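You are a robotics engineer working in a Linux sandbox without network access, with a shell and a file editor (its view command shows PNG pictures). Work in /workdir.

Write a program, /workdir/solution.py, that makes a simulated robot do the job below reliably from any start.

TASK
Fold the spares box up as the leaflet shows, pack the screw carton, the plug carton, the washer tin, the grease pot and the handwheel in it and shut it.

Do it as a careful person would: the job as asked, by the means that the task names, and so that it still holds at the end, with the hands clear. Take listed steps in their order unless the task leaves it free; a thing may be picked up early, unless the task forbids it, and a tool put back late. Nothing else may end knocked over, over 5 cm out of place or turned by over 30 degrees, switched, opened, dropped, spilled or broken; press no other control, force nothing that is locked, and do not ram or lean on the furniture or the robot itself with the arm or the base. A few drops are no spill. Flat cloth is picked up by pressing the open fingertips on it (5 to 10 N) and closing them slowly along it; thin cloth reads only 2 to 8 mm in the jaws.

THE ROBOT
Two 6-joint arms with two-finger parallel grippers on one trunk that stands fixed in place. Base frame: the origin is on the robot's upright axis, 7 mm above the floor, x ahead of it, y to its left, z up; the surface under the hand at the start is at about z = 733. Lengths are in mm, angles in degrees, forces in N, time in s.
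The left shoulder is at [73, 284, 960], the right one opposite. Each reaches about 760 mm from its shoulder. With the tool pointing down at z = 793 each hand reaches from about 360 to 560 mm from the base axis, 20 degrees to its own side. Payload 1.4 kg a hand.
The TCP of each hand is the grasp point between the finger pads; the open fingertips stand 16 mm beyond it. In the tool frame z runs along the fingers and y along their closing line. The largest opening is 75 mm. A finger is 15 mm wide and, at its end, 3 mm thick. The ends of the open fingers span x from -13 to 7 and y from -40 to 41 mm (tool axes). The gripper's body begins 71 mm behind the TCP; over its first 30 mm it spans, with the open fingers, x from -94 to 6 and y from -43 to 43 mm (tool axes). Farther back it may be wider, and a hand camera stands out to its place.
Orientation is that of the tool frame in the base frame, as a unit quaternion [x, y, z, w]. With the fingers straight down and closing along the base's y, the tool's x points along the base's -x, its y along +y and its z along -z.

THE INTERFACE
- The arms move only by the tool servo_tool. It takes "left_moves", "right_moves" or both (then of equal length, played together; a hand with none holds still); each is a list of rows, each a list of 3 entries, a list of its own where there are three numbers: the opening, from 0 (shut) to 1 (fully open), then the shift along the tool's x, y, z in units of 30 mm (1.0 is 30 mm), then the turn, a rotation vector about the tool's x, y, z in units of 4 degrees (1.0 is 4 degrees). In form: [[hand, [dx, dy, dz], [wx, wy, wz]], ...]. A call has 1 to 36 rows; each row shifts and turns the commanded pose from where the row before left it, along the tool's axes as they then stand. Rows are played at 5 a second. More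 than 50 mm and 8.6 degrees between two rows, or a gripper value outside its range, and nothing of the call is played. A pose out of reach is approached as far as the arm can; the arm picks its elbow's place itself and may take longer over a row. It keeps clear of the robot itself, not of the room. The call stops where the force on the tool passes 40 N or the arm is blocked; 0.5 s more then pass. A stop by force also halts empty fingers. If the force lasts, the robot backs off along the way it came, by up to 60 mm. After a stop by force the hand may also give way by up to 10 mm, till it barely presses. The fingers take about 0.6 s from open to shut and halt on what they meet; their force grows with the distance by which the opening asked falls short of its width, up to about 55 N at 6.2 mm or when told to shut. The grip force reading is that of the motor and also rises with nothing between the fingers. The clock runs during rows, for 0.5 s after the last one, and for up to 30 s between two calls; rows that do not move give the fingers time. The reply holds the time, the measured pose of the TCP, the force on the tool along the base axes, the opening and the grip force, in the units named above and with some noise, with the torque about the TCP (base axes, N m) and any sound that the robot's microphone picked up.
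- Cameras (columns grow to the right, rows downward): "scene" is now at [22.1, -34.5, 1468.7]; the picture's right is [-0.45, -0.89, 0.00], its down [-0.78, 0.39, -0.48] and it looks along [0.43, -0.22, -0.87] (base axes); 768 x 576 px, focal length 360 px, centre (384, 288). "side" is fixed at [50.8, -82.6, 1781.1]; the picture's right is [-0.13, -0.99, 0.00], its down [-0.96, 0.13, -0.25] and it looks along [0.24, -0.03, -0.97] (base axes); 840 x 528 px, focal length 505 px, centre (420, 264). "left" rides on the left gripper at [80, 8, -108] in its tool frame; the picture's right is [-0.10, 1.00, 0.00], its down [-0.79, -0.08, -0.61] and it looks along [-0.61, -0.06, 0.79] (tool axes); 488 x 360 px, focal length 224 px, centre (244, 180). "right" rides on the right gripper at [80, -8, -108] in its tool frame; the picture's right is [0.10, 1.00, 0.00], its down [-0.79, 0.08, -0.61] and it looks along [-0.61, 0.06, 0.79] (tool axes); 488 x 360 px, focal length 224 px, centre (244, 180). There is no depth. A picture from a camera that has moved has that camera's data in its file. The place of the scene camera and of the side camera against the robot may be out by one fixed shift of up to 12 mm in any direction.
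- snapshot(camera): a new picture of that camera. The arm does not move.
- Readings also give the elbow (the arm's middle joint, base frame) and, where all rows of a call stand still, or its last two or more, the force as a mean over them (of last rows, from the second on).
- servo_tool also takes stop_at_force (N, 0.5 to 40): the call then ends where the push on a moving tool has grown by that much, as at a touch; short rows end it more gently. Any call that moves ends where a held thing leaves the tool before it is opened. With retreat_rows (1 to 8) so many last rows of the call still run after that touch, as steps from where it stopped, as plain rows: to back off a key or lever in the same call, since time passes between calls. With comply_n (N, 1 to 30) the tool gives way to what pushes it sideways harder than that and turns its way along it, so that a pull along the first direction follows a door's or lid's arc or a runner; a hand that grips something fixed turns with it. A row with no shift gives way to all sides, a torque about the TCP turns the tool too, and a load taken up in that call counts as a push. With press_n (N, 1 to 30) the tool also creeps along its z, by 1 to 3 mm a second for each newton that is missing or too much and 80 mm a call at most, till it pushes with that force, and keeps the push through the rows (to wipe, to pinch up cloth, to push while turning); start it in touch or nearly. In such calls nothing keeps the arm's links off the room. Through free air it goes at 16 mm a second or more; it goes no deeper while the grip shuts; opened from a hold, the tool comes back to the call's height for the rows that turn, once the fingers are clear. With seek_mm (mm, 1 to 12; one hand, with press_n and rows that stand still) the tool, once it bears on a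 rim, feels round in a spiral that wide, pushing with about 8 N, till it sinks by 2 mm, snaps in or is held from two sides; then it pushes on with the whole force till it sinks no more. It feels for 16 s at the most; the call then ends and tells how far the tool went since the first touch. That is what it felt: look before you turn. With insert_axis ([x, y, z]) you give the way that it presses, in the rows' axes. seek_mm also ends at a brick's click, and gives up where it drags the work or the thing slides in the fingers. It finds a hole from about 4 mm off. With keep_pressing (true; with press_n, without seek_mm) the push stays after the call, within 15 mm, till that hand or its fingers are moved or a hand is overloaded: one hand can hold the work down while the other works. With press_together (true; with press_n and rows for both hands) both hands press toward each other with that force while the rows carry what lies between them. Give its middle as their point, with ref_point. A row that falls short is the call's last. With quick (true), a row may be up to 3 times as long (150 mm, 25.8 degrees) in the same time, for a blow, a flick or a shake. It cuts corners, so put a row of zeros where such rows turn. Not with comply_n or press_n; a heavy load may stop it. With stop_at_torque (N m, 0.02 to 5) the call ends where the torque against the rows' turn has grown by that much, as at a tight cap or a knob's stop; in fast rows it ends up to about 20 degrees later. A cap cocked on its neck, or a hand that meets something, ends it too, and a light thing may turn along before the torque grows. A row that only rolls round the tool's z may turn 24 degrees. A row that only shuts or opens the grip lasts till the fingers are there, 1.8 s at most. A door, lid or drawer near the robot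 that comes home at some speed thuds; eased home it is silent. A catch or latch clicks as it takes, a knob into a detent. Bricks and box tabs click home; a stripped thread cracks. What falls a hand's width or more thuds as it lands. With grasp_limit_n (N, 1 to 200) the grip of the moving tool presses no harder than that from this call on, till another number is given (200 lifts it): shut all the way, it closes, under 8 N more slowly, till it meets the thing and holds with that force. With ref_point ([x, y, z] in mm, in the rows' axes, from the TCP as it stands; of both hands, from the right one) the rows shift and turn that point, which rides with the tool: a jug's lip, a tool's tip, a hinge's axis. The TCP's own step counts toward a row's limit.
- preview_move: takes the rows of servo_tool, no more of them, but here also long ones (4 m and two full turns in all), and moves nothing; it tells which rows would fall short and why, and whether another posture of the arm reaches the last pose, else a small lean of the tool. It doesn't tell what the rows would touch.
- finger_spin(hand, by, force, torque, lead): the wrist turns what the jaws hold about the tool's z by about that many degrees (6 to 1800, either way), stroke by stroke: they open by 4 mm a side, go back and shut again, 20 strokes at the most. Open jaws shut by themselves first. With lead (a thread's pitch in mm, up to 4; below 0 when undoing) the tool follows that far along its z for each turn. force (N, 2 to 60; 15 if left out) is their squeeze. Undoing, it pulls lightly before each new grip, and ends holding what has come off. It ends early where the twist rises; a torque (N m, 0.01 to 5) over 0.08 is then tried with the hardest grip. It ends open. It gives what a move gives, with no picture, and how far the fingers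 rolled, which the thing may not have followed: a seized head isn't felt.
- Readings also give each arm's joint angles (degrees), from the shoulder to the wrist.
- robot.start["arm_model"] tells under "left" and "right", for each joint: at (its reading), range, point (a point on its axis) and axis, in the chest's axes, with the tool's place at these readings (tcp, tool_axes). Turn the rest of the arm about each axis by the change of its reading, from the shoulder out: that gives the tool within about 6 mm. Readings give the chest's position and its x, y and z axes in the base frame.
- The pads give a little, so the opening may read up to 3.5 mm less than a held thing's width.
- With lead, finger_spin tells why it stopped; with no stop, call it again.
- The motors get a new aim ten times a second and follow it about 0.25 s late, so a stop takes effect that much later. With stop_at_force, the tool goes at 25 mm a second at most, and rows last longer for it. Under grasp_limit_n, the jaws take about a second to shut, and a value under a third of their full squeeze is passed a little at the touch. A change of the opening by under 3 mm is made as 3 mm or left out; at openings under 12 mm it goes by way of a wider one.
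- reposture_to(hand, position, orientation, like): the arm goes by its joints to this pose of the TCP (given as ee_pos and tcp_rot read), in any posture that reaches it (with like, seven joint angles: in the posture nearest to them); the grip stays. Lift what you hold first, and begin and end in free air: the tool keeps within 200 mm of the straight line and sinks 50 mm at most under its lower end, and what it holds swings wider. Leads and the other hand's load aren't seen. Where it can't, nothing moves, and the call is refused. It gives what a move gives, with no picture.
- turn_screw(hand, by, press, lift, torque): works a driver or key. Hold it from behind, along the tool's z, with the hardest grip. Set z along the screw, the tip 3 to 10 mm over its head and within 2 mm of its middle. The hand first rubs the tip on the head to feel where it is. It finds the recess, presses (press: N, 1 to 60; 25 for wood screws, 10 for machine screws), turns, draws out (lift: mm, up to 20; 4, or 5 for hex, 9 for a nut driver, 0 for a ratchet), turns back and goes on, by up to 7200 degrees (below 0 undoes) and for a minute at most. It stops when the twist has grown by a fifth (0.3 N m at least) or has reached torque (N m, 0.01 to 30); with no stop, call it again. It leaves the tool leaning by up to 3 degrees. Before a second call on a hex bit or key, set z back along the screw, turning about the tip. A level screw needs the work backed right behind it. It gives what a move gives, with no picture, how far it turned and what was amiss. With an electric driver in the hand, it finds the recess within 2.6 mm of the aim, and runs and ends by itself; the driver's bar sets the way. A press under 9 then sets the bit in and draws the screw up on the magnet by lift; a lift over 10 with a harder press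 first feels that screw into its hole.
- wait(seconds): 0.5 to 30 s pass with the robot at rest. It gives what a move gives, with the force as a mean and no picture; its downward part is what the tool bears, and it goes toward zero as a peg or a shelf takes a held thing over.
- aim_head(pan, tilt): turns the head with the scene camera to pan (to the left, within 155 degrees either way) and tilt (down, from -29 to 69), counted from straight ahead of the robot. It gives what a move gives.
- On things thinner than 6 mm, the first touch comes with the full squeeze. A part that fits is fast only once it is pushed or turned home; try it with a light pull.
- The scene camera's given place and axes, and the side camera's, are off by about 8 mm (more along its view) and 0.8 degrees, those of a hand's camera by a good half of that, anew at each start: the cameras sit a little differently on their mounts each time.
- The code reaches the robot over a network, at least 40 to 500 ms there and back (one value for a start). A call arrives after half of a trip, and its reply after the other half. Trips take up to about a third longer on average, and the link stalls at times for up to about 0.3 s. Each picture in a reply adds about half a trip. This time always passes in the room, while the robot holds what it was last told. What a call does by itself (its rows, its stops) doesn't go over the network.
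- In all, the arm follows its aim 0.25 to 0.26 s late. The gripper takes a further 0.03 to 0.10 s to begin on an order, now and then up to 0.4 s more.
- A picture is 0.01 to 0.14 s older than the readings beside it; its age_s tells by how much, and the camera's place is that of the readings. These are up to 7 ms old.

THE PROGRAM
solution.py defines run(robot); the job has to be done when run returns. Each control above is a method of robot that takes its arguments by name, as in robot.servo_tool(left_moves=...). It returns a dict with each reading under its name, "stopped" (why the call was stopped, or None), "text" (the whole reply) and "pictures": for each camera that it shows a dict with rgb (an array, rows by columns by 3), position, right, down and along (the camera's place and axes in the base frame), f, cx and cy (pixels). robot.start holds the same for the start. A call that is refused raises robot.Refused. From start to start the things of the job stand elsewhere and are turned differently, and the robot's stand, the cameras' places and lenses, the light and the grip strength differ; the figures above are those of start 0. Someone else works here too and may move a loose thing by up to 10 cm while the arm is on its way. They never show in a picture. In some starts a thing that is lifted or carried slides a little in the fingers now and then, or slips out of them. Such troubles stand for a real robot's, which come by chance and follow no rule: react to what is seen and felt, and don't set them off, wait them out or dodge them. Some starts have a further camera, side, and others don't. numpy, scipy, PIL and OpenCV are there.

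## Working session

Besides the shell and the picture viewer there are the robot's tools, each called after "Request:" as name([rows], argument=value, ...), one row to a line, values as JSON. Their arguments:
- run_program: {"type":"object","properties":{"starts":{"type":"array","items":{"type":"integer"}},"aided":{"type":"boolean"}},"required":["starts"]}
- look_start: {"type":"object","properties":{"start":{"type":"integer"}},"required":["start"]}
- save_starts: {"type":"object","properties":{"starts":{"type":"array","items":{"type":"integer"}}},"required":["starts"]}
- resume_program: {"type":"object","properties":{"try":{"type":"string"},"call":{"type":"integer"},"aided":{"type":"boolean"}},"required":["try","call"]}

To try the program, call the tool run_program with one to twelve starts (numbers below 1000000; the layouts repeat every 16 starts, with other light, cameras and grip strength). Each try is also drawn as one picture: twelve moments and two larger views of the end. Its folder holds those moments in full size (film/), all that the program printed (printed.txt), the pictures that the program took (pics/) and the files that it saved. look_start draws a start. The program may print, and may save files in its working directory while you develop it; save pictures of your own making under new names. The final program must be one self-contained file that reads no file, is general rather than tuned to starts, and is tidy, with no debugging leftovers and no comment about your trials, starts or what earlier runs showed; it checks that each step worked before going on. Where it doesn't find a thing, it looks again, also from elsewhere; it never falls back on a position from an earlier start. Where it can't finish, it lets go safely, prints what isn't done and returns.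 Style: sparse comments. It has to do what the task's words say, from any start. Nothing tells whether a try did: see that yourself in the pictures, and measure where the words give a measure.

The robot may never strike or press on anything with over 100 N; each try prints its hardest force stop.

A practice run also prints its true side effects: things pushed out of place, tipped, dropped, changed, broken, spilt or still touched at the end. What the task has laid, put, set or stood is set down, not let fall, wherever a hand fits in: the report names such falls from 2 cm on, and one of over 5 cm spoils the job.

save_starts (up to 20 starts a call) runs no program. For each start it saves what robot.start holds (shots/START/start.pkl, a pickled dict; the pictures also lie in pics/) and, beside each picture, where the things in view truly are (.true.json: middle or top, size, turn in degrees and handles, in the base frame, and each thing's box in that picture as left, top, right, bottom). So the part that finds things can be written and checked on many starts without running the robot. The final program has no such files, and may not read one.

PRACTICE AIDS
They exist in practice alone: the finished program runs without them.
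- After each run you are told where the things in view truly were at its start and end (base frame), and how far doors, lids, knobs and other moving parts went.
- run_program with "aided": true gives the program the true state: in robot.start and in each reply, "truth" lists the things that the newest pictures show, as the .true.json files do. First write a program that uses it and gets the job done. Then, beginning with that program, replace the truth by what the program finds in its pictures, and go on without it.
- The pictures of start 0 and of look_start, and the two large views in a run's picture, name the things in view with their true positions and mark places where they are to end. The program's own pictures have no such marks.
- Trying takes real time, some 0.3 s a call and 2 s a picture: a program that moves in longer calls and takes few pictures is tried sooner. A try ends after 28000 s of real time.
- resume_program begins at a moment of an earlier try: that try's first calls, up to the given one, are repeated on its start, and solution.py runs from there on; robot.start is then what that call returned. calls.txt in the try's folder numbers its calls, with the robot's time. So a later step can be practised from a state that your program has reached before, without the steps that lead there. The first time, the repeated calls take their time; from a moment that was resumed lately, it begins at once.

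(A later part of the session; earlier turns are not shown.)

View /workdir/runs/078_start12/film.png

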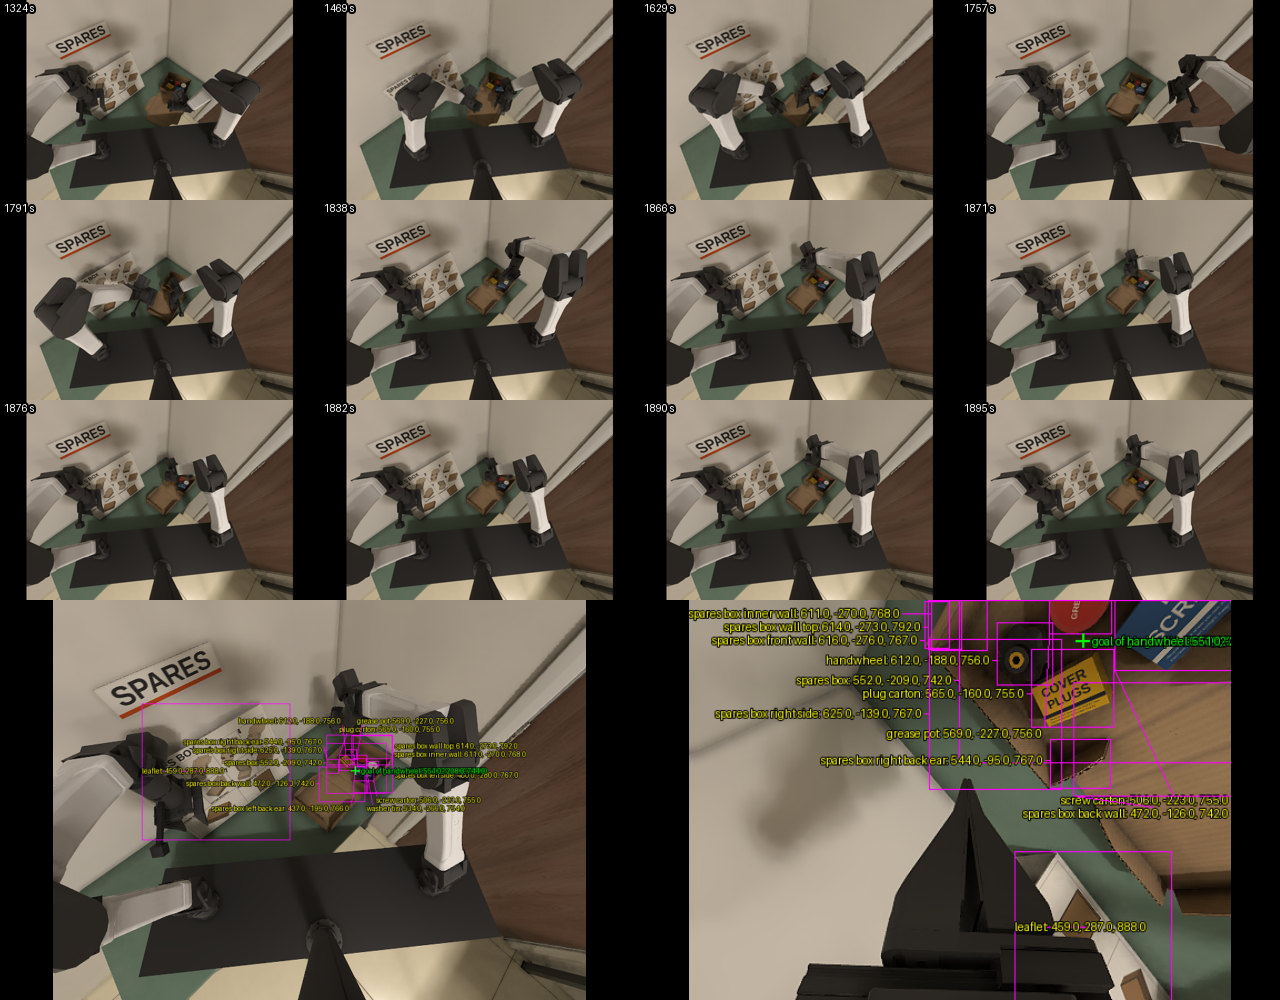

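```bash
cd /workdir/src; cat a_kin.py b_box.py c_rig.py
```

```text
"""Folds the spares box, packs the five spares in it and shuts it. Lengths in mm, angles in degrees."""
from contextlib import contextmanager, suppress
from itertools import product

import cv2
import numpy as np
from scipy.ndimage import map_coordinates
from scipy.optimize import least_squares
from scipy.sparse.csgraph import dijkstra
from scipy.spatial.transform import Rotation as Rot


class Failed(Exception):
    """A step could not be done."""


# ---------------------------------------------------------------- kinematics

HANDS = ("left", "right")
SIDE = {"left": 1.0, "right": -1.0}
OTHER = {"left": "right", "right": "left"}
X, Y, Z = np.eye(3)
DOWN = np.diag([-1.0, 1.0, -1.0])
TIP = 16.0 * Z
OPEN = 75.0
Q_LOW = np.array([-148.0, -88, 30, -88, 2, -118])
Q_HIGH = np.array([173.0, 118, 175, 88, 178, 118])


def unit(v):
    return v / np.maximum(np.linalg.norm(v, axis=-1, keepdims=True), 1e-9)


def rot(axis, deg):
    x, y, z = axis
    K, angle = np.array([[0, -z, y], [z, 0, -x], [-y, x, 0]]), np.radians(deg)[..., None, None]
    return np.eye(3) + np.sin(angle) * K + (1 - np.cos(angle)) * (K @ K)


def turned(vector):
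    return Rot.from_rotvec(vector, degrees=True).as_matrix()


def heading(deg):
    return np.array([np.cos(np.radians(deg)), np.sin(np.radians(deg)), 0.0])


def bearing(v):
    return np.degrees(np.arctan2(v[1], v[0]))


def wrap(deg, period=360.0):
    return (deg + period / 2) % period - period / 2


def leaning(yaw, toward=0.0, lean=0.0):
    """The tool down and turned by yaw, its fingers then swung toward a bearing."""
    return rot(heading(toward - 90), lean) @ rot(Z, yaw) @ DOWN


def ik(hand, p, R):
    """Joint angles for poses of the TCP; the elbow's is out of range where the arm is too short."""
    s = SIDE[hand]
    w = p - 166.2 * R[..., 2] - 44.0 * R[..., 0] - (60.0, 300.0 * s, 960.0)
    pan = np.arctan2(w[..., 1], w[..., 0])
    L = rot(Z, -np.degrees(pan)) @ R
    swing = np.arcsin(np.clip(L[..., 1, 2], -1, 1))
    dip = np.pi / 2 - np.arctan2(L[..., 0, 2], -L[..., 2, 2])
    roll = np.arctan2(L[..., 1, 0], L[..., 1, 1])
    r = np.hypot(w[..., 0], w[..., 1]) - 20.0 - 74.0 * np.cos(dip)
    h = w[..., 2] + 74.0 * np.sin(dip)
    upper, fore, kink = 264.0, np.hypot(245.0, 60.0), np.arctan2(60.0, 245.0)
    stretch = (r * r + h * h - upper ** 2 - fore ** 2) / (2 * upper * fore)
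    bend = np.arccos(np.clip(stretch, -1, 1))
    q2 = np.arctan2(r, h) - np.arctan2(fore * np.sin(bend), upper + fore * np.cos(bend))
    q3 = bend + kink - np.maximum(stretch - 1, 0)
    return np.degrees(np.stack([-s * pan, q2, q3, dip - q2 - q3 + np.pi / 2, np.pi / 2 + s * swing, -s * roll], -1))


def frames(hand, q):
    """Points on the six joint axes, the axes, and the pose of the TCP."""
    s = SIDE[hand]
    R = rot(Z, -s * q[..., 0])
    points = [0 * R[..., 0] + (60.0, 300.0 * s, 960.0)]
    axes = [-s * R[..., 2]] + [R[..., 1]] * 3
    for link, turn in (((20.0, 0, 0), q[..., 1]), ((0, 0, 264.0), q[..., 2] - 90), ((245.0, 0, 60.0), q[..., 3])):
        points.append(points[-1] + R @ link)
        R = R @ rot(Y, turn)
    points += [points[-1] + 74.0 * R[..., 0]] * 2
    axes.append(s * R[..., 2])
    R = R @ rot(Z, s * (q[..., 4] - 90))
    axes.append(-s * R[..., 0])
    R = R @ rot(X, -s * q[..., 5]) @ np.array([[0, 0, 1.0], [0, 1, 0], [-1, 0, 0]])
    return np.stack(points, -2), np.stack(axes, -2), points[-1] + R @ (44.0, 0, 166.2), R


def sag(hand, q):
    """How far the links' weight bends the arm beyond its readings."""
    points, axes, p, R = frames(hand, q)
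    centres = np.concatenate([(points[..., 1:4, :] + points[..., 2:5, :]) / 2, (p + R @ (-44, 0, -120))[..., None, :]], -2)
    levers = np.cross(centres[..., None, :, :] - points[..., None, :], axes[..., None, :])[..., 2]
    borne = np.arange(6)[:, None] < (2, 3, 4, 6)
    return (levers * borne) @ (1.4, 1.0, 0.45, 1.0) * np.array([0, 1, 1, 8, 8, 8]) / 1000


# Balls (x, y, z, radius) in the tool frame that cover a finger, and the gripper with its camera.
FINGER_BALLS = np.array([(1, 1.5, 11, 5), (0, 3, 0, 6), (-11, 3, 0, 6), (-2, 5, -16, 8), (-20, 5, -16, 8),
                         (-4, 8, -34, 10), (-30, 8, -34, 10), (-2, 14, -54, 12), (-34, 14, -62, 13),
                         (-59, 9, -51, 14), (-85, 15, -62, 12)], float)
BODY_BALLS = np.array([(x, y, -83, 14 if y else 19) for x in (-10, -44, -79) for y in (-30, 0, 30)]
                      + [(-44, 0, -115, 32), (-43, 0, -160, 34), (10, 8, -116, 12), (46, 8, -118, 16), (85, 8, -121, 18)], float)
PADS = 14


def arm_balls(hand, q, width, shift=0 * Z):
    """Centres and radii of the balls that cover an arm in each posture; the first PADS are the fingers' ends."""
    points, axes, p, R = frames(hand, q)
    fingers = np.repeat(FINGER_BALLS, 2, 0)
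    sign = np.resize([1.0, -1.0], len(fingers))
    fingers[:, 1] *= sign
    tool = np.vstack([fingers, BODY_BALLS * (1, SIDE[hand], 1, 1)])
    spread = np.r_[sign, np.zeros(len(BODY_BALLS))] * np.reshape(width, (-1, 1)) / 2
    centres = [p[:, None] + (tool[:, :3] + shift + spread[..., None] * Y) @ R.transpose(0, 2, 1)]
    links = [(points[:, 4] + SIDE[hand] * axes[:, 4] * d, 37) for d in (22, 70)]
    links += [(points[:, 3], 46), ((points[:, 3] + points[:, 4]) / 2 + SIDE[hand] * axes[:, 4] * 55, 30)]
    links += [(points[:, 3] + (points[:, 2] - points[:, 3]) * t, 34 + 12 * t) for t in np.linspace(0.15, 1, 7)]
    links += [(points[:, 2] + (points[:, 1] - points[:, 2]) * t, 42) for t in (0.15, 0.3, 0.45, 0.6)]
    centres += [c[:, None] for c, _ in links]
    return np.concatenate(centres, 1), np.r_[tool[:, 3], [r for _, r in links]]


def block(origin, axes, low, high):
    low, high = np.minimum(low, high), np.maximum(low, high)
    return origin + axes @ (low + high) / 2, axes, (high - low) / 2


def block_gaps(centres, radii, blocks):
    """Each ball's gap to the nearest block, as far as it is under 80."""
    radii = np.broadcast_to(radii, centres.shape[:-1])
    gaps, heights = np.full(radii.shape, 80.0), centres[..., 2] - radii
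    for middle, axes, half in blocks:
        near = heights - gaps < middle[2] + np.abs(axes[2]) @ half
        d = np.abs((centres[near] - middle) @ axes) - half
        out = np.maximum(d, 0)
        deep = np.maximum(np.maximum(d[:, 0], d[:, 1]), d[:, 2])
        gaps[near] = np.minimum(gaps[near], np.sqrt(np.einsum("ni,ni->n", out, out)) + np.minimum(deep, 0) - radii[near])
    return gaps


def ball_gaps(a, b, radii):
    """The gap between two arms for each pair of their postures."""
    u, v = a.reshape(-1, 3), b.reshape(-1, 3)
    d = np.sqrt(np.maximum((u * u).sum(1)[:, None] + (v * v).sum(1) - 2 * u @ v.T, 0))
    return ((d.reshape(len(a), len(radii), len(b), len(radii)) - radii).min(3) - radii[:, None]).min(1)


TRUNK = [block(0 * Z, np.eye(3), low, high) for low, high in (
    ((-65, -410, 792), (164, 410, 856)), ((-70, -45, 0), (45, 45, 1500)),
    ((-20, 225, 850), (125, 375, 1050)), ((-20, -225, 850), (125, -375, 1050)))]

# ---------------------------------------------------------------- the box

CARD = 3.0


def blank_panels():
    """For each panel: its parent, a point of its crease, the way out from the parent and its outline when flat."""
    def band(x0, y0, x1, y1):
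        return [(-x0, y0), (x0, y0), (x1, y1), (-x1, y1)]

    panels = {
        "base": (None, (0, 0), 0, band(101.5, -91.5, 101.5, 91.5)),
        "front wall": ("base", (0, -91.5), -90, band(101.5, -91.5, 101.5, -140.8)),
        "wall top": ("front wall", (0, -140.8), -90, band(97, -140.8, 97, -147.4)),
        "inner wall": ("wall top", (0, -147.4), -90, band(97, -147.4, 97, -192)),
        "back wall": ("base", (0, 91.5), 90, band(101.5, 91.5, 101.5, 140.5)),
        "lid": ("back wall", (0, 140.5), 90, band(96.5, 140.5, 96.5, 315.5)),
        "lid flap": ("lid", (0, 315.5), 90, band(92, 315.5, 80, 357.5)),
    }
    for name, s in (("left", -1), ("right", 1)):
        def mirrored(points, t=1):
            return [(s * x, t * y) for x, y in points]

        panels[name + " side"] = ("base", (101.5 * s, 0), 90 - 90 * s, mirrored([(101.5, -88), (150.5, -88), (150.5, 88), (101.5, 88)]))
        panels[name + " lid wing"] = ("lid", (96.5 * s, 228), 90 - 90 * s, mirrored(
            [(96.5, 146), (111, 155), (123, 167), (132, 180.5), (138, 194), (138, 295.5), (96.5, 309.5)]))
        for end, t in (("front", -1), ("back", 1)):
            panels[f"{name} {end} ear"] = (name + " side", (126.5 * s, 88 * t), 90 * t, mirrored(
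                [(104, 88), (148.6, 88), (148.6, 127), (139, 146), (104, 146)], t))
    return {name: (parent, np.array([*at, CARD / 2]), way, np.c_[outline, np.full(len(outline), CARD / 2)])
            for name, (parent, at, way, outline) in panels.items()}


PANELS = blank_panels()


class Box:
    """The place of the box and the angles of its creases. Its x points to the right side, its y to the back."""

    def __init__(self, centre, yaw, angles=None):
        self.centre, self.yaw, self.axes = np.array(centre, float), yaw, rot(Z, yaw)
        self.angles = dict(angles or dict.fromkeys(PANELS, 0.0))

    def moved(self, centre, yaw):
        return Box(centre, yaw, self.angles)

    def folded(self, angles):
        return Box(self.centre, self.yaw, {**self.angles, **angles})

    def at(self, x, y, z):
        return self.centre + self.axes @ (x, y, z)

    def holds(self, p):
        return np.abs((p - self.centre) @ self.axes[:, :2]).max() < 95

    def pose(self, name):
        """Shift and turn that take a panel from the flat drawing to where it is."""
        parent, pivot, way, _ = PANELS[name]
        if parent is None:
            return self.centre, self.axes
        o, M = self.pose(parent)
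        turn = rot(heading(way - 90), self.angles[name])
        return o + M @ (pivot - turn @ pivot), M @ turn

    def crease(self, name):
        """A crease's middle and axes: x out of the parent panel, y along the crease, z to the inside of the box."""
        parent, pivot, way, _ = PANELS[name]
        o, M = self.pose(parent)
        return o + M @ pivot, M @ rot(Z, way)

    def outline(self, name):
        o, M = self.pose(name)
        return o + PANELS[name][3] @ M.T

    def blocks(self, without=()):
        return [block(*self.pose(name), flat.min(0) - Z * CARD / 2, flat.max(0) + Z * CARD / 2)
                for name, (_, _, _, flat) in PANELS.items() if name not in without]


# ---------------------------------------------------------------- moving the arms

LAG = np.array([0.28, 0.68, 0.5, 0.45, 0.45, 0.43])
BACKLASH = np.array([0.15, 0.03, 0.02, 0.02, 0.06, 0.05])
STIFFNESS = np.array([80, 80, 80, 10, 10, 10]) * 1e3
FLEX = np.array([0.4, 0.45, 0.05])
HOME = np.array([0.0, -8.0, 118.0, 70.0, 90.0, 0.0])
RADII = arm_balls("left", HOME[None], 0)[1]
BULK = [22, 24, 28, 30, 31, 32, 35, 36, 37, 38]


class Step:
    """A waypoint: the tool's point `at` comes to p, turned as R, and pushes there with the force `push`."""

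    def __init__(self, p, R, width, at=TIP, push=0 * Z, speed=60.0, hold=0):
        self.p, self.R, self.width, self.at, self.push, self.speed, self.hold = p, R, width, at, push, speed, hold

    def but(self, **changes):
        return Step(**{**vars(self), **changes})


class Option:
    """One way for a hand to do something, given by its key steps."""

    def __init__(self, hand, steps, cost=0.0, way=None):
        self.hand, self.steps, self.cost, self.way = hand, steps, cost, way
        self.merit, self.balls = -np.inf, None


class Build:
    """How an arm differs from its drawing: in its joints' zeros and play, at its shoulder and at its tool."""

    def __init__(self, hand, errors):
        zeros, play, shift, tilt, self.tool = np.split(errors, (6, 12, 15, 17))
        shoulder = np.array([60.0, 300.0 * SIDE[hand], 960.0])
        self.hand, self.offsets, self.tilt = hand, zeros + play, turned([*tilt, 0])
        self.shift = shift + shoulder - self.tilt @ shoulder

    def angles(self, q):
        return q + self.offsets + sag(self.hand, q + self.offsets)

    def pose(self, q):
        p, R = frames(self.hand, self.angles(q))[2:]
        return (p + R @ self.tool) @ self.tilt.T + self.shift, self.tilt @ R

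    def joints(self, p, R):
        R = self.tilt.T @ R
        q = ik(self.hand, (p - self.shift) @ self.tilt - R @ self.tool, R)
        return q - self.offsets - sag(self.hand, q)

    def balls(self, q, width):
        centres, radii = arm_balls(self.hand, self.angles(q), width, self.tool)
        return centres @ self.tilt.T + self.shift, radii


class Arm:
    """One arm: its readings and what it has been told."""

    def __init__(self, name, reply):
        self.name = name
        self.build, self.doubt = Build(name, np.zeros(20)), 30.0
        self.read(reply)
        self.width = self.opening
        self.rebase()

    def read(self, reply):
        self.q = ik(self.name, np.array(reply[self.name + "_ee_pos"]), Rot.from_quat(reply[self.name + "_tcp_rot"]).as_matrix())
        self.opening = reply[self.name + "_opening"]
        self.force = np.array(reply.get(self.name + "_mean force", reply[self.name + "_ft_force"]))

    def rebase(self):
        self.aim, self.told = self.q, self.q
        self.push, self.lead = np.zeros(3), np.zeros(6)

    def posture(self):
        return self.q - BACKLASH * self.lead / LAG

    def pose(self, q=None, at=0 * Z):
        p, R = self.build.pose(self.posture() if q is None else q)
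        return p + R @ at, R

    def reached(self, step):
        """Where a step's point truly is: under a push the hand also bends in a way that isn't read."""
        p, R = self.pose(at=step.at)
        return p - R @ (FLEX * (step.push @ R))

    def joints(self, p, R):
        return self.build.joints(p, R)

    def strain(self, q, at, push):
        """How far the soft joints must be told beyond q to push with this force."""
        points, axes, p, R = frames(self.name, q + self.build.offsets)
        levers = np.cross(axes, (p + np.einsum("...ij,...j", R, at))[..., None, :] - points)
        return np.degrees(np.einsum("...ij,...j", levers, push) / STIFFNESS)

    def rows(self, steps):
        """The joint angles to be told, the opening and the push, for each fifth of a second."""
        rows = []
        for step in steps:
            p0, R0 = self.pose(self.aim, step.at)
            turn = Rot.from_matrix(R0.T @ step.R).as_rotvec(degrees=True)
            goal = self.joints(step.p - step.R @ step.at, step.R)
            n = 1 + int(max(np.linalg.norm(step.p - p0) * 5 / step.speed, np.linalg.norm(turn) / 5,
                            np.abs(goal - self.aim).max() / 5, np.linalg.norm(step.push - self.push) / 4))
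            t = np.arange(1, n + 1) / n
            R = R0 @ turned(np.outer(t, turn))
            aims = self.joints(p0 + np.outer(t, step.p - p0) - R @ step.at, R)
            rows += self.follow(aims, step.width, step.at, self.push + np.outer(t, step.push - self.push))
            rows += rows[-1:] * step.hold
        return rows

    def follow(self, aims, width, at=TIP, pushes=0 * Z):
        rows, pushes = [], np.broadcast_to(pushes, (len(aims), 3))
        for aim, push, strain in zip(aims, pushes, self.strain(aims, at, pushes)):
            self.lead = np.clip(self.lead + 2.0 * (aim - self.aim), -LAG, LAG)
            self.aim, self.push, self.width = aim, push, width
            rows.append((np.clip(aim + self.lead + strain, Q_LOW, Q_HIGH), width, push))
        return rows


class Rig:
    """Both arms and what stands round them."""

    def __init__(self, robot):
        self.robot = robot
        self.arms = {hand: Arm(hand, robot.start) for hand in HANDS}
        self.box, self.bench, self.walls, self.spares = None, [], [], {}
        self.hold, self.heard = None, ""

    def play(self, rows, **options):
        moves = {hand: [] for hand in rows}
        for row in zip(*rows.values()):
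            for parts in range(1, 40):
                p, R = (np.array(part) for part in zip(*(frames(hand, np.linspace(self.arms[hand].told, told, parts + 1))[2:]
                                                         for hand, (told, _, _) in zip(rows, row))))
                shifts = np.einsum("hnji,hnj->hni", R[:, :-1], np.diff(p, axis=1)) / 30
                turns = np.array([Rot.from_matrix(each[:-1].transpose(0, 2, 1) @ each[1:]).as_rotvec(degrees=True) for each in R]) / 4
                if np.linalg.norm(shifts, axis=2).max() < 1.5 and np.linalg.norm(turns, axis=2).max() < 2.1:
                    break
            for hand, (told, width, _), *own in zip(rows, row, shifts.tolist(), turns.tolist()):
                moves[hand] += [[min(width / OPEN, 1.0), shift, turn] for shift, turn in zip(*own)]
                self.arms[hand].told = told
        for k in range(0, max(map(len, moves.values())), 36):
            reply = self.robot.servo_tool(**{hand + "_moves": own[k:k + 36] for hand, own in moves.items()}, **options)
            self.heard += reply["text"]
            for arm in self.arms.values():
                arm.read(reply)
            trouble = reply["stopped"] or [reply[key] for key in reply if "out of reach" in key]
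            if trouble:
                for hand in rows:
                    self.arms[hand].rebase()
                if "left the tool" in trouble:
                    return self.play({hand: own[-1:] * 3 for hand, own in rows.items()}, **options)
                raise Failed(f"the arms were stopped: {trouble}")

    def move(self, hand, steps, grip=None):
        """A hand that holds the box down meanwhile leans against this one's push."""
        rows = {hand: self.arms[hand].rows(steps)}
        if self.hold and steps:
            holder, step = self.arms[self.hold.hand], self.hold.steps[-1]
            pushes = step.push - np.array([push for _, _, push in rows[hand]]) * (0.6, 0.6, 0)
            rows[holder.name] = holder.follow(np.tile(holder.aim, (len(pushes), 1)), step.width, step.at, pushes)
        self.play(rows, **({"grasp_limit_n": grip} if grip else {}))

    def room(self, hand, aims, told, widths, touching=(), box=None):
        """The room that is left in each posture beyond what is needed, and its balls, as told and as they truly lie.

        The fingers' ends may touch the things that are named."""
        arm, box = self.arms[hand], box or self.box
        true, radii = arm.build.balls(aims, widths)
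        balls = arm_balls(hand, told, widths)[0]
        room = 4 * (np.minimum(np.minimum(aims, told) - Q_LOW, Q_HIGH - np.maximum(aims, told)).min(1) - 2)
        every = self.bench + (box.blocks() if box else []) + [spare.block() for spare in self.spares.values()]
        others = (self.walls + self.bench * ("bench" not in touching) + (box.blocks(touching) if box else [])
                  + [spare.block() for name, spare in self.spares.items() if name not in touching])
        for centres, part, blocks, needed, weight in (
                (balls, slice(-11), TRUNK, 6, 1), (true, slice(PADS * ("walls" in touching), None), self.walls, 12 + arm.doubt, 1),
                (true, slice(PADS, -11), every, 5 + arm.doubt, 1.5), (true, slice(PADS), others, 1 + arm.doubt, 3)):
            live = room > -25
            gaps = block_gaps(centres[live, part], radii[part], blocks)
            room[live] = np.minimum(room[live], weight * (gaps.min(1) - needed))
        return room, np.stack([balls, true], 1)

    def apart(self, hand, balls):
        """The room to spare between postures of one arm and the other arm as it stands."""
        other = self.arms[OTHER[hand]]
        told, true = arm_balls(other.name, other.told[None], other.width)[0], other.build.balls(other.q[None], other.width)[0]
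        return arm_gaps(balls, np.stack([told, true], 1)[None])[:, 0]

    def rate(self, options, touching=(), box=None, alone=True):
        """Those of the options, each of as many steps, that can be carried out: the best first."""
        rated = []
        for hand, arm in self.arms.items():
            own = [option for option in options if option.hand == hand]
            if not own:
                continue
            p, R, width, at, push = (np.array([[getattr(step, key) for step in option.steps] for option in own])
                                     for key in ("p", "R", "width", "at", "push"))
            aims = arm.joints(p - np.einsum("...ij,...j", R, at), R)
            kept = np.flatnonzero(((aims > Q_LOW) & (aims < Q_HIGH)).all((1, 2)) & (np.ptp(aims, axis=1).max(1) < 130))
            aims, width, at, push = aims[kept], width[kept], at[kept], push[kept]
            told = aims + arm.strain(aims, at, push)
            room, balls = self.room(hand, aims.reshape(-1, 6), told.reshape(-1, 6), width.ravel(), touching, box)
            for k, least, own_balls in zip(kept, room.reshape(width.shape).min(1), balls.reshape(width.shape + balls.shape[1:])):
                if least > -2 and not alone:
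                    least = min(least, self.apart(hand, own_balls).min())
                if least > -2:
                    own[k].merit, own[k].balls = merit(least) - own[k].cost, own_balls
                    rated.append(own[k])
        return sorted(rated, key=lambda option: -option.merit)

    def choose(self, options, touching=(), box=None, alone=True):
        rated = self.rate(options, touching, box, alone)
        if not rated:
            raise Failed("no hand can get there")
        return rated[0]

    def pair(self, works, holds):
        """The best of the rated options for a hand that works and one that holds against it, and their merit."""
        best, top = None, -np.inf
        for hand in HANDS:
            own = [option for option in holds if option.hand != hand][:600]
            if not own:
                continue
            merits, spots, balls = map(np.array, zip(*((hold.merit, hold.steps[1].p, hold.balls[1:3]) for hold in own)))
            for work in [option for option in works if option.hand == hand][:30]:
                hardest = max(work.steps, key=lambda step: np.hypot(*step.push[:2]))
                totals = work.merit + merits - np.abs(np.cross(spots - hardest.p, hardest.push)[:, 2]) / 70
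                left = np.flatnonzero(totals > top)
                bounds = totals[left] + merit(arm_gaps(work.balls, balls[left], BULK).min(0))
                for bound, k in sorted(zip(bounds, left), reverse=True):
                    if bound <= top:
                        break
                    total = totals[k] + merit(arm_gaps(work.balls, balls[k:k + 1]).min())
                    if total > top:
                        best, top = (work, own[k]), total
        if best is None:
            raise Failed("the two hands cannot get there together")
        return *best, top

    def route(self, hand, goal, width):
        """Joint angles along a free way to the goal, or None."""
        arm = self.arms[hand]

        def room(aims):
            left, balls = self.room(hand, aims, aims, max(width, arm.opening))
            return np.minimum(left - 8, self.apart(hand, balls))

        def line(a, b):
            far = np.linalg.norm(arm.pose(a)[0] - arm.pose(b)[0])
            return np.linspace(a, b, 2 + int(max(np.abs(b - a).max() / 3.5, far / 14)))[1:]

        ends = np.array([arm.aim, goal])
        p, R = arm.pose(ends)
        rng = np.random.default_rng(0)
        nodes = [ends, HOME[None]] + [arm.joints(p + Z * up, R) for up in (30, 70, 130)]
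        nodes += [arm.joints(p + rng.normal((0, 0, 60), 50), R) for _ in range(15)]
        nodes += [rng.dirichlet((1, 1, 0.5), 60) @ np.vstack([ends, HOME]) + rng.normal(0, 14, (60, 6))]
        nodes = np.vstack(nodes)
        free = room(nodes)
        keep = np.r_[True, True, free[2:] > 0]
        nodes, slack = nodes[keep], np.minimum(free[keep] - 2, 0)
        cost = np.linalg.norm((nodes[:, None] - nodes) * (1, 1, 1, 0.6, 0.6, 0.3), axis=2) + 8
        checked = set()
        for _ in range(250):
            before = dijkstra(cost, indices=1, return_predecessors=True)[1]
            if before[0] < 0:
                break
            way = [0]
            while way[-1] != 1:
                way.append(before[way[-1]])
            for a, b in zip(way, way[1:]):
                aims = line(nodes[a], nodes[b])
                k = np.arange(1, len(aims) + 1)
                if (a, b) not in checked and (room(aims) < np.minimum(np.minimum(slack[a] + k, slack[b] + len(k) - k), 0)).any():
                    cost[a, b] = cost[b, a] = 0
                    break
                checked.add((a, b))
            else:
                return np.vstack([line(nodes[a], nodes[b])[::-2][::-1] for a, b in zip(way, way[1:])])
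        return None

    def go(self, hand, goal, width):
        aims = self.route(hand, goal, width)
        if aims is None:
            raise Failed(f"there is no free way for the {hand} arm")
        arm = self.arms[hand]
        self.play({hand: arm.follow(aims, width)})
        if (np.abs(arm.q - arm.told) > 1.5 * LAG + 0.4).any():
            print('DRIFT', hand, (arm.q - arm.told).round(1), end=' ')
            p, R = frames(hand, arm.told)[2:]
            with suppress(self.robot.Refused):
                arm.read(self.robot.reposture_to(hand=hand, position=list(p), orientation=list(Rot.from_matrix(R).as_quat())))
            print((arm.q - arm.told).round(1), end=' ')

    def travel(self, hand, step):
        self.go(hand, self.arms[hand].joints(step.p - step.R @ step.at, step.R), step.width)

    def park(self, hand):
        aims = np.array([[pan, *HOME[1:]] for pan in (-45, -25, -5)])
        aim = aims[np.argmax(np.minimum(self.room(hand, aims, aims, OPEN)[0], 30))]
        if np.abs(self.arms[hand].aim - aim).max() > 2:
            self.go(hand, aim, self.arms[hand].width)


def arm_gaps(a, b, part=slice(None)):
    """The room between each posture a of one arm and each series of postures b of the other.

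    It is the least of that as they are told, as they lie, and if the first slips to where it is told."""
    flat = b.reshape(-1, *b.shape[2:])
    gaps = [ball_gaps(a[:, i, part], flat[:, k, part], RADII[part]) - needed for i, k, needed in ((0, 0, 10), (1, 1, 12), (0, 1, 8))]
    return np.reshape(gaps, (3, len(a), *b.shape[:2])).min((0, 3))


def merit(room):
    return np.where(room > -2, -25 * np.exp(-room / 14), -np.inf)
```

```bash
cd /workdir/src; cat e_job.py x_practice.py mk.sh
```

```text
# ---------------------------------------------------------------- folding

TRACE = lambda *a: None
FINGER_END = np.array([(x, y, 0) for x in (6, -7) for y in (2.7, 0)])
FINGER_TAPER = np.array([(x, y, -1) for x in (0.01, -0.66) for y in (0.19, 0)])
ALL_CARD = ("bench", *PANELS)
ATTITUDES = [(leaning(yaw, toward, lean), lean) for lean in (0, 17, 34)
             for toward in range(0, 360 if lean else 1, 45) for yaw in range(0, 360, 45)]


def lowest(R, width=0.0):
    """The point of the fingertips that touches a level surface first."""
    return TIP - np.clip(10 * R[2], -1, 1) * (5, 2 + width / 2, 0)


def holds(rig, box, spots, force, against=0 * Z):
    options, (middle, axes, half) = [], rig.bench[0]
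    spots = [spot for spot in spots if (box.at(*spot, 0) - middle) @ axes[:, 0] > 20 - half[0]]
    for hand, spot, (R, lean) in product(HANDS, spots, ATTITUDES):
        down = Step(box.at(*spot, CARD), R, 0, lowest(R), speed=30)
        options.append(Option(hand, [down.but(p=down.p - 70 * R[:, 2]), down, down.but(push=against - force * Z), down.but(push=-force * Z)], lean / 8))
    return rig.rate(options, ["bench"] + [name for name in PANELS if box.pose(name)[1][2, 2] > 0.98], box)


@contextmanager
def holding(rig, work, hold):
    rig.park(work.hand)
    rig.travel(hold.hand, hold.steps[0])
    rig.move(hold.hand, hold.steps[1::2])
    rig.travel(work.hand, work.steps[0])
    rig.hold = hold
    yield
    rig.hold = None
    rig.park(work.hand)
    rig.move(hold.hand, hold.steps[1::-1])


def sprung(angle):
    """Where a crease comes to rest that has been bent this far."""
    return max(0.63 * (angle - 14), 0)


class Hinge:
    """A crease, and steps for an open hand that reaches across it. A positive roll turns it the way the card folds."""

    def __init__(self, box, name, way=(0, 1, 0)):
        self.origin, self.axes = box.crease(name)
        self.along, self.flip, self.pitch = way

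    def out(self, angle):
        return self.axes @ rot(Y, -angle)[:, 0]

    def point(self, angle, radius):
        return self.origin + self.axes[:, 1] * self.along + self.out(angle) * radius - self.out(angle + 90) * CARD / 2

    def polar(self, p):
        x, _, z = (p - self.origin) @ self.axes
        radius = np.hypot(x, z)
        return wrap(np.degrees(np.arctan2(z, x) + CARD / 2 / radius) - 90) + 90, radius

    def step(self, p, roll, width, finger=1, depth=0.0, **more):
        """The pad of the outer (1) or the inner (-1) finger at p, so far from its end."""
        R = self.axes @ rot(Y, -roll) @ rot(X, self.pitch) @ leaning(90 * self.flip)
        up = R.T @ self.out(roll + 90)
        across = finger * np.sign(R[:, 1] @ self.axes[:, 0]) * width / 2
        return Step(p, R, width, TIP + (-5 * np.clip(10 * up[0], -1, 1), across, 0) + depth * up, **more)


def bend(rig, hand, hinge, steps, most, inward=0.0, back=True):
    """Takes a finger round a crease and back, pushing harder while it lags. Returns how far the card was bent."""
    arm, more, peak, done = rig.arms[hand], np.zeros(3), 0.0, []
    for step in steps:
        aim, radius = hinge.polar(step.p)
        axes = hinge.axes @ rot(Y, -aim)
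        for _ in range(5):
            done.append(step.but(push=step.push + axes @ (more - X * inward * max(more[2], 0))))
            rig.move(hand, done[-1:])
            off = (step.p - arm.reached(done[-1])) @ axes
            TRACE(rig, hand, hinge, done[-1], off, more)
            if abs(off[0]) > 14 or off[2] < -20:
                print('slip', round(peak), off, end=' ')
                rig.move(hand, [step.but(p=arm.pose(at=step.at)[0], push=0 * Z)])
                return peak
            peak = max(peak, hinge.polar(arm.reached(done[-1]))[0])
            more = np.clip(more + (0.05, 0.1, 0.25) * off, (-1.5, -3, -most), (1.5 * (not inward), 3, most))
            if off[2] < (2 if step is steps[-1] else 5):
                break
    print(f'peak {peak:.0f} more {more[2]:.1f} n{len(done)}', end=' '); brief(rig, hand, hinge.name, done[-1])
    back = [step for step in done[::-1] if back and hinge.polar(step.p)[0] > sprung(peak)]
    rig.move(hand, [step.but(push=share * step.push, speed=60, hold=0) for step, share in zip(back, np.linspace(0.6, 0, len(back)))])
    return peak


def lift_steps(hinge, span, force, start, end, lean=None):
    """The outer finger slides along the bench to a panel's edge, leans on it and takes it up by friction."""
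    lean = lean or max((2.3 if start < 3 else 1.6) * force, 7)
    edge = hinge.step(hinge.point(0, span), -8, 55, speed=30)
    beside = edge.but(p=edge.p + 9 * hinge.out(0))
    steps = [beside.but(p=beside.p + 35 * Z), beside, beside.but(push=-5 * Z, hold=1), edge.but(push=-lean * hinge.out(0) - 3 * Z, hold=2)]
    for angle in np.linspace(0, end, 2 + int(end / 6))[1:]:
        push = force * min(angle / 14, 1) * hinge.out(angle + 90) - lean * hinge.out(angle)
        steps.append(hinge.step(hinge.point(angle, span), -8, 55, push=push, speed=15))
    return steps


def sweep_steps(hinge, span, force, start, end):
    """The outer finger comes down beside a raised panel and takes it on round its crease."""
    depth = min(span * np.sin(np.radians(start)), 15.0)
    edge = hinge.step(hinge.point(start, span), -8, 55, depth=depth, speed=30)
    beside = edge.but(p=edge.p + 9 * hinge.out(0))
    steps = [beside.but(p=beside.p + (depth + 25) * Z), beside, edge, edge.but(push=-force / 2 * np.cos(np.radians(start)) * hinge.out(0))]
    for angle in np.linspace(start, end, 2 + int((end - start) / 13))[1:]:
        roll, width = np.interp(angle, (start, start + 60), (-8, 4)), np.interp(angle, (40, 90), (55, 32))
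        push = force * (angle + 16 - max(start, sprung(angle))) / 95 * (hinge.out(angle + 90) - max(np.cos(np.radians(angle)), 0.2) * hinge.out(angle))
        if angle < 90 + roll:
            steps.append(hinge.step(hinge.point(angle, span), roll, width, depth=depth, push=push, speed=35))
        else:
            steps.append(hinge.step(hinge.point(angle, span - depth), roll, width, push=push * span / (span - depth), speed=35))
    return steps


def plan_sweep(rig, box, name, span, force, alongs, spots):
    options = []
    for way in product(alongs, (1, -1), range(-30, 31, 10)):
        hinge = Hinge(box, name, way)
        steps = lift_steps(hinge, span, force, 0, 20)[:4] + sweep_steps(hinge, span, force, 25, 160)[:2:-3][::-1]
        options += [Option(hand, steps, abs(way[2]) / 6 + abs(way[0]) / 40, way) for hand in HANDS]
    return rig.pair(rig.rate(options, ALL_CARD, box), holds(rig, box, spots, 19, 1.4 * force * box.crease(name)[1][:, 0]))


def turn_up(rig, name, span, force, goal, alongs, spots):
    eyes = rig.eyes
    work, hold, _ = plan_sweep(rig, rig.box, name, span, force, alongs, spots)
    print('\n', name, work.hand, work.way, round(_), rig.box.axes.T @ (hold.steps[1].p - rig.box.centre), end=': ')
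    with holding(rig, work, hold):
        beyond = 14 + goal / 0.63
        eyes.tracker.doubt(3, 1)
        eyes.track("scene", work.hand)
        for tries in range(7):
            hinge, start = Hinge(rig.box, name, work.way), rig.box.angles[name]; hinge.name = name
            end = 21 + 4 * tries if start < 3 else 45 if start < 12 else beyond
            steps = (lift_steps if start < 12 else sweep_steps)(hinge, span, force, start, end)
            rig.move(work.hand, steps[:4])
            rest = max(start, sprung(bend(rig, work.hand, hinge, steps[4:], 1.2 * force)))
            beside = hinge.step(hinge.point(rest, span) + 12 * hinge.out(0), -8, 55)
            rig.move(work.hand, [beside, beside.but(p=beside.p + 40 * Z)])
            rest = eyes.gauge(name, work.hand)
            print('rest', round(rest), end=' || ')
            if rest > goal - 3:
                break
            if end > 90:
                beyond = min(end + (goal - rest), 176)
    show(rig)


def ear_steps(box, name, way, end, count=15):
    """The inner finger takes an ear round while the outer one stays behind the side, which it sets upright in the end."""
    side, (flip, pitch, roll) = PANELS[name][0], way
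    hinge, wall, start = Hinge(box.folded({side: 88}), name), Hinge(box, side, (0, flip, pitch)), box.angles[name]
    inward, steps = -wall.out(0), []
    for angle in np.linspace(start, end, count):
        R, onward = wall.step(hinge.origin, np.interp(angle, (40, 120), (roll, 0)), 0).R, hinge.out(angle + 90)
        mirror, depth = np.array([1, np.sign(R[:, 1] @ inward), 1]), np.interp(angle, (-30, 0, 40, 110), (24, 36, 35, 20))
        corners = (FINGER_END + np.multiply.outer((0, depth / -R[2, 2]), FINGER_TAPER)).reshape(-1, 3) * mirror @ R.T * (1, 1, 0)
        ahead = corners @ onward
        jut = np.average(corners, 0, np.exp(ahead / 3))
        jut += onward * (ahead.max() - jut @ onward)
        p = hinge.point(angle, np.interp(angle, (20, 160), (49, 36))) + (22 - depth) * Z
        width = max((p - jut - hinge.origin) @ inward + np.interp(angle, (100, end), (12, 2)), 13)
        steps.append(Step(p, R, width, TIP + mirror * Y * width / 2 + jut @ R, onward * np.interp(angle, (start, 100, end), (0, 1, 0)), 40))
    beside = steps[0].but(p=steps[0].p - hinge.out(start + 90) * (10 + 0.8 * max(87 - box.angles[side], 0)))
    upright = wall.step(hinge.origin - 20 * hinge.out(0) + 5 * Z, 0, 72, push=3 * inward, speed=30, hold=2)
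    clear = upright.but(p=upright.p - 8 * inward, push=0 * Z, hold=0)
    return [beside.but(p=beside.p + 55 * Z), beside, *steps, upright, clear, clear.but(p=clear.p + 45 * Z)]


def plan_ear(rig, box, name, end):
    options, hinge = [], Hinge(box, name)
    for way in product((1, -1), range(-30, 31, 10), (-15, -5)):
        steps = ear_steps(box, name, way, end, 4)
        overhang = max((FINGER_TAPER @ steps[2].R.T @ hinge.out(180)).max(), 0)
        options += [Option(hand, steps, abs(way[1]) / 8 + 5 + way[2] / 3 + 20 * overhang, way) for hand in HANDS]
    return rig.pair(rig.rate(options, (name, PANELS[name][0]), box), holds(rig, box, list(product((-55, 55), (-165, -55, 55, 116) if rig.spares else (116, 170))), 16))


def turn_in(rig, name, end=156):
    work, hold, _ = plan_ear(rig, rig.box, name, end)
    print('\n', name, work.hand, work.way, round(work.cost), round(_), end=': ')
    with holding(rig, work, hold):
        rig.eyes.tracker.doubt(3, 1)
        rig.eyes.track("scene", work.hand)
        steps = ear_steps(rig.box, name, work.way, end); hinge = Hinge(rig.box.folded({PANELS[name][0]: 88}), name); hinge.name = name
        rig.move(work.hand, steps[:3], 20)
        bend(rig, work.hand, hinge, steps[3:-3], 4, 0.7, False)
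        rig.move(work.hand, steps[-3:])
        rig.eyes.gauge(name, work.hand)
    show(rig)


def places(rig):
    """The places on the bench to which the box can be slid in a straight line."""
    box, (middle, axes, half) = rig.box, rig.bench[0]
    points = (rim(box)[0][::3] - box.centre) @ box.axes
    things = rig.walls + TRUNK + [spare.block() for spare in rig.spares.values() if not box.holds(spare.foot)]
    goals = np.array([(x, y, box.centre[2], yaw) for x, y, yaw in product(range(240, 580, 20), range(-340, 200, 20), range(-40, 91, 10))])
    goals = goals[(goals[:, :3] - middle) @ axes[:, 0] > 80 - half[0]]
    least = min(block_gaps(box.centre + points @ box.axes.T, 0, things).min() - 1, 10)
    for share in np.linspace(1, 0.1, 10):
        poses = share * goals + (1 - share) * np.r_[box.centre, box.yaw]
        gaps = block_gaps(poses[:, None, :3] + points @ rot(Z, -poses[:, 3]), 0, things)
        goals = goals[gaps.min(1) > (10 if share == 1 else least)]
    return [box.moved(goal[:3], goal[3]) for goal in goals]


def drag(rig, centre, yaw):
    box, goal = rig.box, rig.box.moved(centre, yaw)
    options = []
    for hand, x, y, turn, pitch in product(HANDS, (-40, 20), (-40, 40), range(0, 360, 30), (-20, 0, 20)):
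        a, b = (Step(each.at(x, y, CARD), each.axes @ leaning(turn) @ rot(Y, pitch), OPEN, TIP - 5 * np.sign(pitch) * X, speed=30) for each in (box, goal))
        pull = 4.5 * unit(b.p - a.p) - 9 * Z
        options.append(Option(hand, [a.but(p=a.p + 70 * Z), a, a.but(push=-9 * Z), a.but(push=pull), b.but(push=pull), b.but(push=-9 * Z), b, b.but(p=b.p + 70 * Z)], abs(pitch) / 5))
    best = rig.choose(options, ALL_CARD)
    rig.park(OTHER[best.hand])
    rig.travel(best.hand, best.steps[0])
    rig.move(best.hand, best.steps[1:])
    rig.box = goal


def carries(box, goal):
    options = []
    for name, along, flip, pitch in product(("left side", "right side"), (-50, 0, 50), (1, -1), range(-30, 31, 15)):
        angle = box.angles[name]
        if angle > 70:
            a, b = (hinge.step(hinge.point(angle, 24) + hinge.out(angle + 90) * CARD / 2, angle - 90, 0, speed=35)
                    for hinge in (Hinge(each, name, (along, flip, pitch)) for each in (box, goal)))
            steps = [a.but(p=a.p + 55 * Z, width=36), a.but(width=36), a.but(hold=6), b.but(hold=2), b.but(width=36, hold=3), b.but(p=b.p + 55 * Z, width=36)]
            options += [Option(hand, steps, abs(pitch) / 6 + abs(along) / 30) for hand in HANDS]
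    return options


def carry(rig, centre, yaw):
    goal = rig.box.moved(centre, yaw)
    best = rig.choose(carries(rig.box, goal), ALL_CARD)
    rig.park(OTHER[best.hand])
    rig.travel(best.hand, best.steps[0])
    rig.move(best.hand, best.steps[1:], 25)
    rig.box = goal

np.set_printoptions(precision=1, suppress=True, linewidth=200)
import pickle, os


class Spy:
    """Passes calls on, keeps the truth and the numbers of the calls."""
    def __init__(s, robot): s.robot, s.start, s.Refused, s.n, s.T, s.fresh, s.last = robot, robot.start, robot.Refused, 0, {}, {}, None
    def __getattr__(s, name):
        def call(**k):
            s.n += 1; s.last = r = getattr(s.robot, name)(**k)
            if name == 'snapshot':
                for t in r.get('truth', []): k = t['name'].replace('spares box ', ''); s.T[k] = t; s.fresh[k] = s.n
            if r.get('stopped'): print(f'[{s.n} STOP {r["stopped"][:110]}]', end=' ')
            for line in r['text'].split('\n'):
                if 'sound' in line.lower() or 'heard' in line.lower(): print(f'[{s.n} {line[:90]}]', end=' ')
            return r
        return call


def save(rig, eyes, tag):
    S = dict(arms=rig.arms, box=rig.box, bench=rig.bench, walls=rig.walls), {k: (s.foot, s.yaw) for k, s in rig.spares.items()}, dict(tracker=eyes.tracker, casts=eyes.casts, mounts=eyes.mounts)
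    def flat(o):
        if isinstance(o, dict): return {k: flat(v) for k, v in o.items()}
        if isinstance(o, (Arm, Box, Tracker, Build)): return {'__c': type(o).__name__, **flat(vars(o))}
        return o
    pickle.dump([flat(x) for x in S], open(f'{tag}.pkl', 'wb')); print(f'<{tag}@{rig.robot.n}>')


def begin(robot, state=None):
    if 't' not in robot.start: robot.start = robot.wait(seconds=0.5)
    rig = Rig(Spy(robot)); eyes = rig.eyes = Eyes(rig)
    if state:
        def un(o):
            if not isinstance(o, dict): return o
            d = {k: un(v) for k, v in o.items()}
            if '__c' not in d: return d
            c = globals()[d.pop('__c')]; x = c.__new__(c); vars(x).update(d); return x
        import base64, zlib
        a, s, e = map(un, pickle.loads(zlib.decompress(base64.b85decode(state)))); vars(rig).update(a); vars(eyes).update(e)
        for k, sp in spares().items():
            if k in s: sp.foot, sp.yaw = s[k]; rig.spares[k] = sp
        if robot.start['t'] > 1:
            for h, a in rig.arms.items():
                q = a.q; a.read(robot.start)
                if np.abs(a.q - q).max() > 1:
                    print('RESYNC', h, a.q - q); a.rebase(); p, R = frames(h, a.q)[2:]
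                    a.read(rig.robot.reposture_to(hand=h, position=list(p), orientation=list(Rot.from_matrix(R).as_quat())))
    else:
        eyes.survey()
        for h in HANDS: eyes.calibrate(h)
        eyes.look_round(); save(rig, eyes, 'cal')
    return rig, eyes


def short(k): return ''.join(w[0] for w in k.split())


def peek(rig, *names, cams=('left', 'right', 'scene')):
    n = rig.robot.n
    for c in cams:
        rig.robot.snapshot(camera=c)
        if names and all(rig.robot.fresh.get(k, 0) > n for k in names): break
    return [rig.robot.T[k]['now'] if rig.robot.fresh.get(k, 0) > n else None for k in names]


def adopt(rig):
    rig.box = rig.box.folded({k: t['now'] for k, t in rig.robot.T.items() if 'now' in t and k in PANELS})


def show(rig, tag=''):
    T, b = rig.robot.T, rig.box; t = T.get('spares box')
    print('SHOW', tag, t and (t['centre'][:2], t['yaw'], t['tilt']), b.centre, round(b.yaw, 1), ' '.join(f"{short(k)}={T[k]['now']:.0f}/{a:.0f}" for k, a in b.angles.items() if k in T and max(abs(T[k]['now']), abs(a)) > 1.5))


def say(rig, hand, step, tag=''):
    a = rig.arms[hand]; b = rig.box; p, R = a.pose(at=step.at)
    print(tag, hand[0], 'at', (b.axes.T @ (p - b.centre)).round(), 'err', (b.axes.T @ (p - step.p)).round(), 'F', (b.axes.T @ a.force).round(), end=' ')


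def run(robot):
    import traceback
    rig, eyes = begin(robot, STATE)
    try:
        main(rig, eyes)
    except Exception as e:
        save(rig, eyes, 'err')
        print('\nERR', repr(e), [f'{f.name}:{f.lineno}' for f in traceback.extract_tb(e.__traceback__)][1:])


DATA = []


def true_gauge(eyes, name, hand):
    rig = eyes.rig; eyes.tracker.doubt(6, 3, {k: 1 for k in list(PANELS)[1:]})
    views = [eyes.view(c) for c in ('scene', OTHER[hand], hand)]; adopt(rig); true = rig.box.angles
    n = [eyes.fit(v) for v in views]
    if n[0] == 0 or n[2] == 0: print('fit', n, end=' ')
    DATA.append((name, true, vars(rig.box), [(v.camera, v.picture, v.cast, vars(eyes.tracker.lens(v))) for v in views], {h: (a.build.angles(a.q), a.opening) for h, a in rig.arms.items()}))
    pickle.dump(DATA, open('gauge.pkl', 'wb'))
    return rig.box.angles[name]


Eyes.gauge = true_gauge


def brief(rig, h, name, step):
    """angle, (radius, along, angle) of the finger, force on the card (radial, along, tangential)"""
    th, = peek(rig, name, cams=(h, OTHER[h], 'scene')); o, A = rig.box.crease(name); a = rig.arms[h]; d = A.T @ (a.pose(at=step.at)[0] - o)
    t = rig.robot.T['spares box']['tilt']; f = (A @ rot(Y, -(th or 0))).T @ -a.force
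    print(th and round(th), f'r{np.hypot(d[0], d[2]):.0f} y{d[1]:.0f} a{np.degrees(np.arctan2(d[2], d[0])):.0f} F{f[0]:.0f},{f[1]:.0f},{f[2]:.0f} H{np.linalg.norm(rig.arms[OTHER[h]].force):.0f}' + (f' tilt{t}' if t else ''), end=' | '); return th


def goto(rig, gap, u, dy):
    m, B, h = rig.bench[0]; c = B @ (m @ B[:, 0] + h[0] - 271 - gap, u, rig.box.centre[2]); yaw = bearing(B[:, 0]) + dy
    for _ in range(3):
        if np.linalg.norm(c - rig.box.centre) < 12 and abs(yaw - rig.box.yaw) < 4: break
        (carry if max(rig.box.angles.values()) > 70 else drag)(rig, c, yaw); rig.eyes.tracker.doubt(15, 8)
        for hand in HANDS: rig.park(hand)
        print('drag', rig.eyes.track('scene'), (rig.box.centre - c)[:2].round(), round(rig.box.yaw - yaw), end=' ')


def tracing(*names):
    global TRACE
    def TRACE(rig, h, hinge, step, off, more):
        if not names: return
        th = peek(rig, *names, cams=(h, OTHER[h], 'scene')); aim = hinge.polar(step.p)[0]; f = (hinge.axes @ rot(Y, -aim)).T @ -rig.arms[h].force
        print(f'\n{aim:.0f}:', *[t and round(t) for t in th], 'off%.0f,%.0f,%.0f' % tuple(off), f'm{more[2]:.1f}', 'F%.0f,%.0f,%.0f' % tuple(f), end='')


def slide(rig, x, y, yaw):
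    c = np.array([x, y, rig.box.centre[2]])
    for _ in range(3):
        if np.linalg.norm(c - rig.box.centre) < 12 and abs(yaw - rig.box.yaw) < 4: break
        carry(rig, c, yaw); rig.eyes.tracker.doubt(15, 8)
        for hand in HANDS: rig.park(hand)
        print('drag', rig.eyes.track('scene'), (rig.box.centre - c)[:2].round(), round(rig.box.yaw - yaw), end=' ')


# usage: mk.sh experiment.py [state.pkl]
cd /workdir/src; cat a_kin.py b_box.py c_rig.py d_see.py e_job.py f_pack.py g_lid.py x_practice.py $1 > ../solution.py
python3 -c "
import sys,zlib,base64
print('STATE =',repr(base64.b85encode(zlib.compress(open('/workdir/runs/'+sys.argv[1],'rb').read())) if len(sys.argv)>1 else None))" $2 >> ../solution.py
python3 -m py_compile ../solution.py; rm -rf ../__pycache__
```

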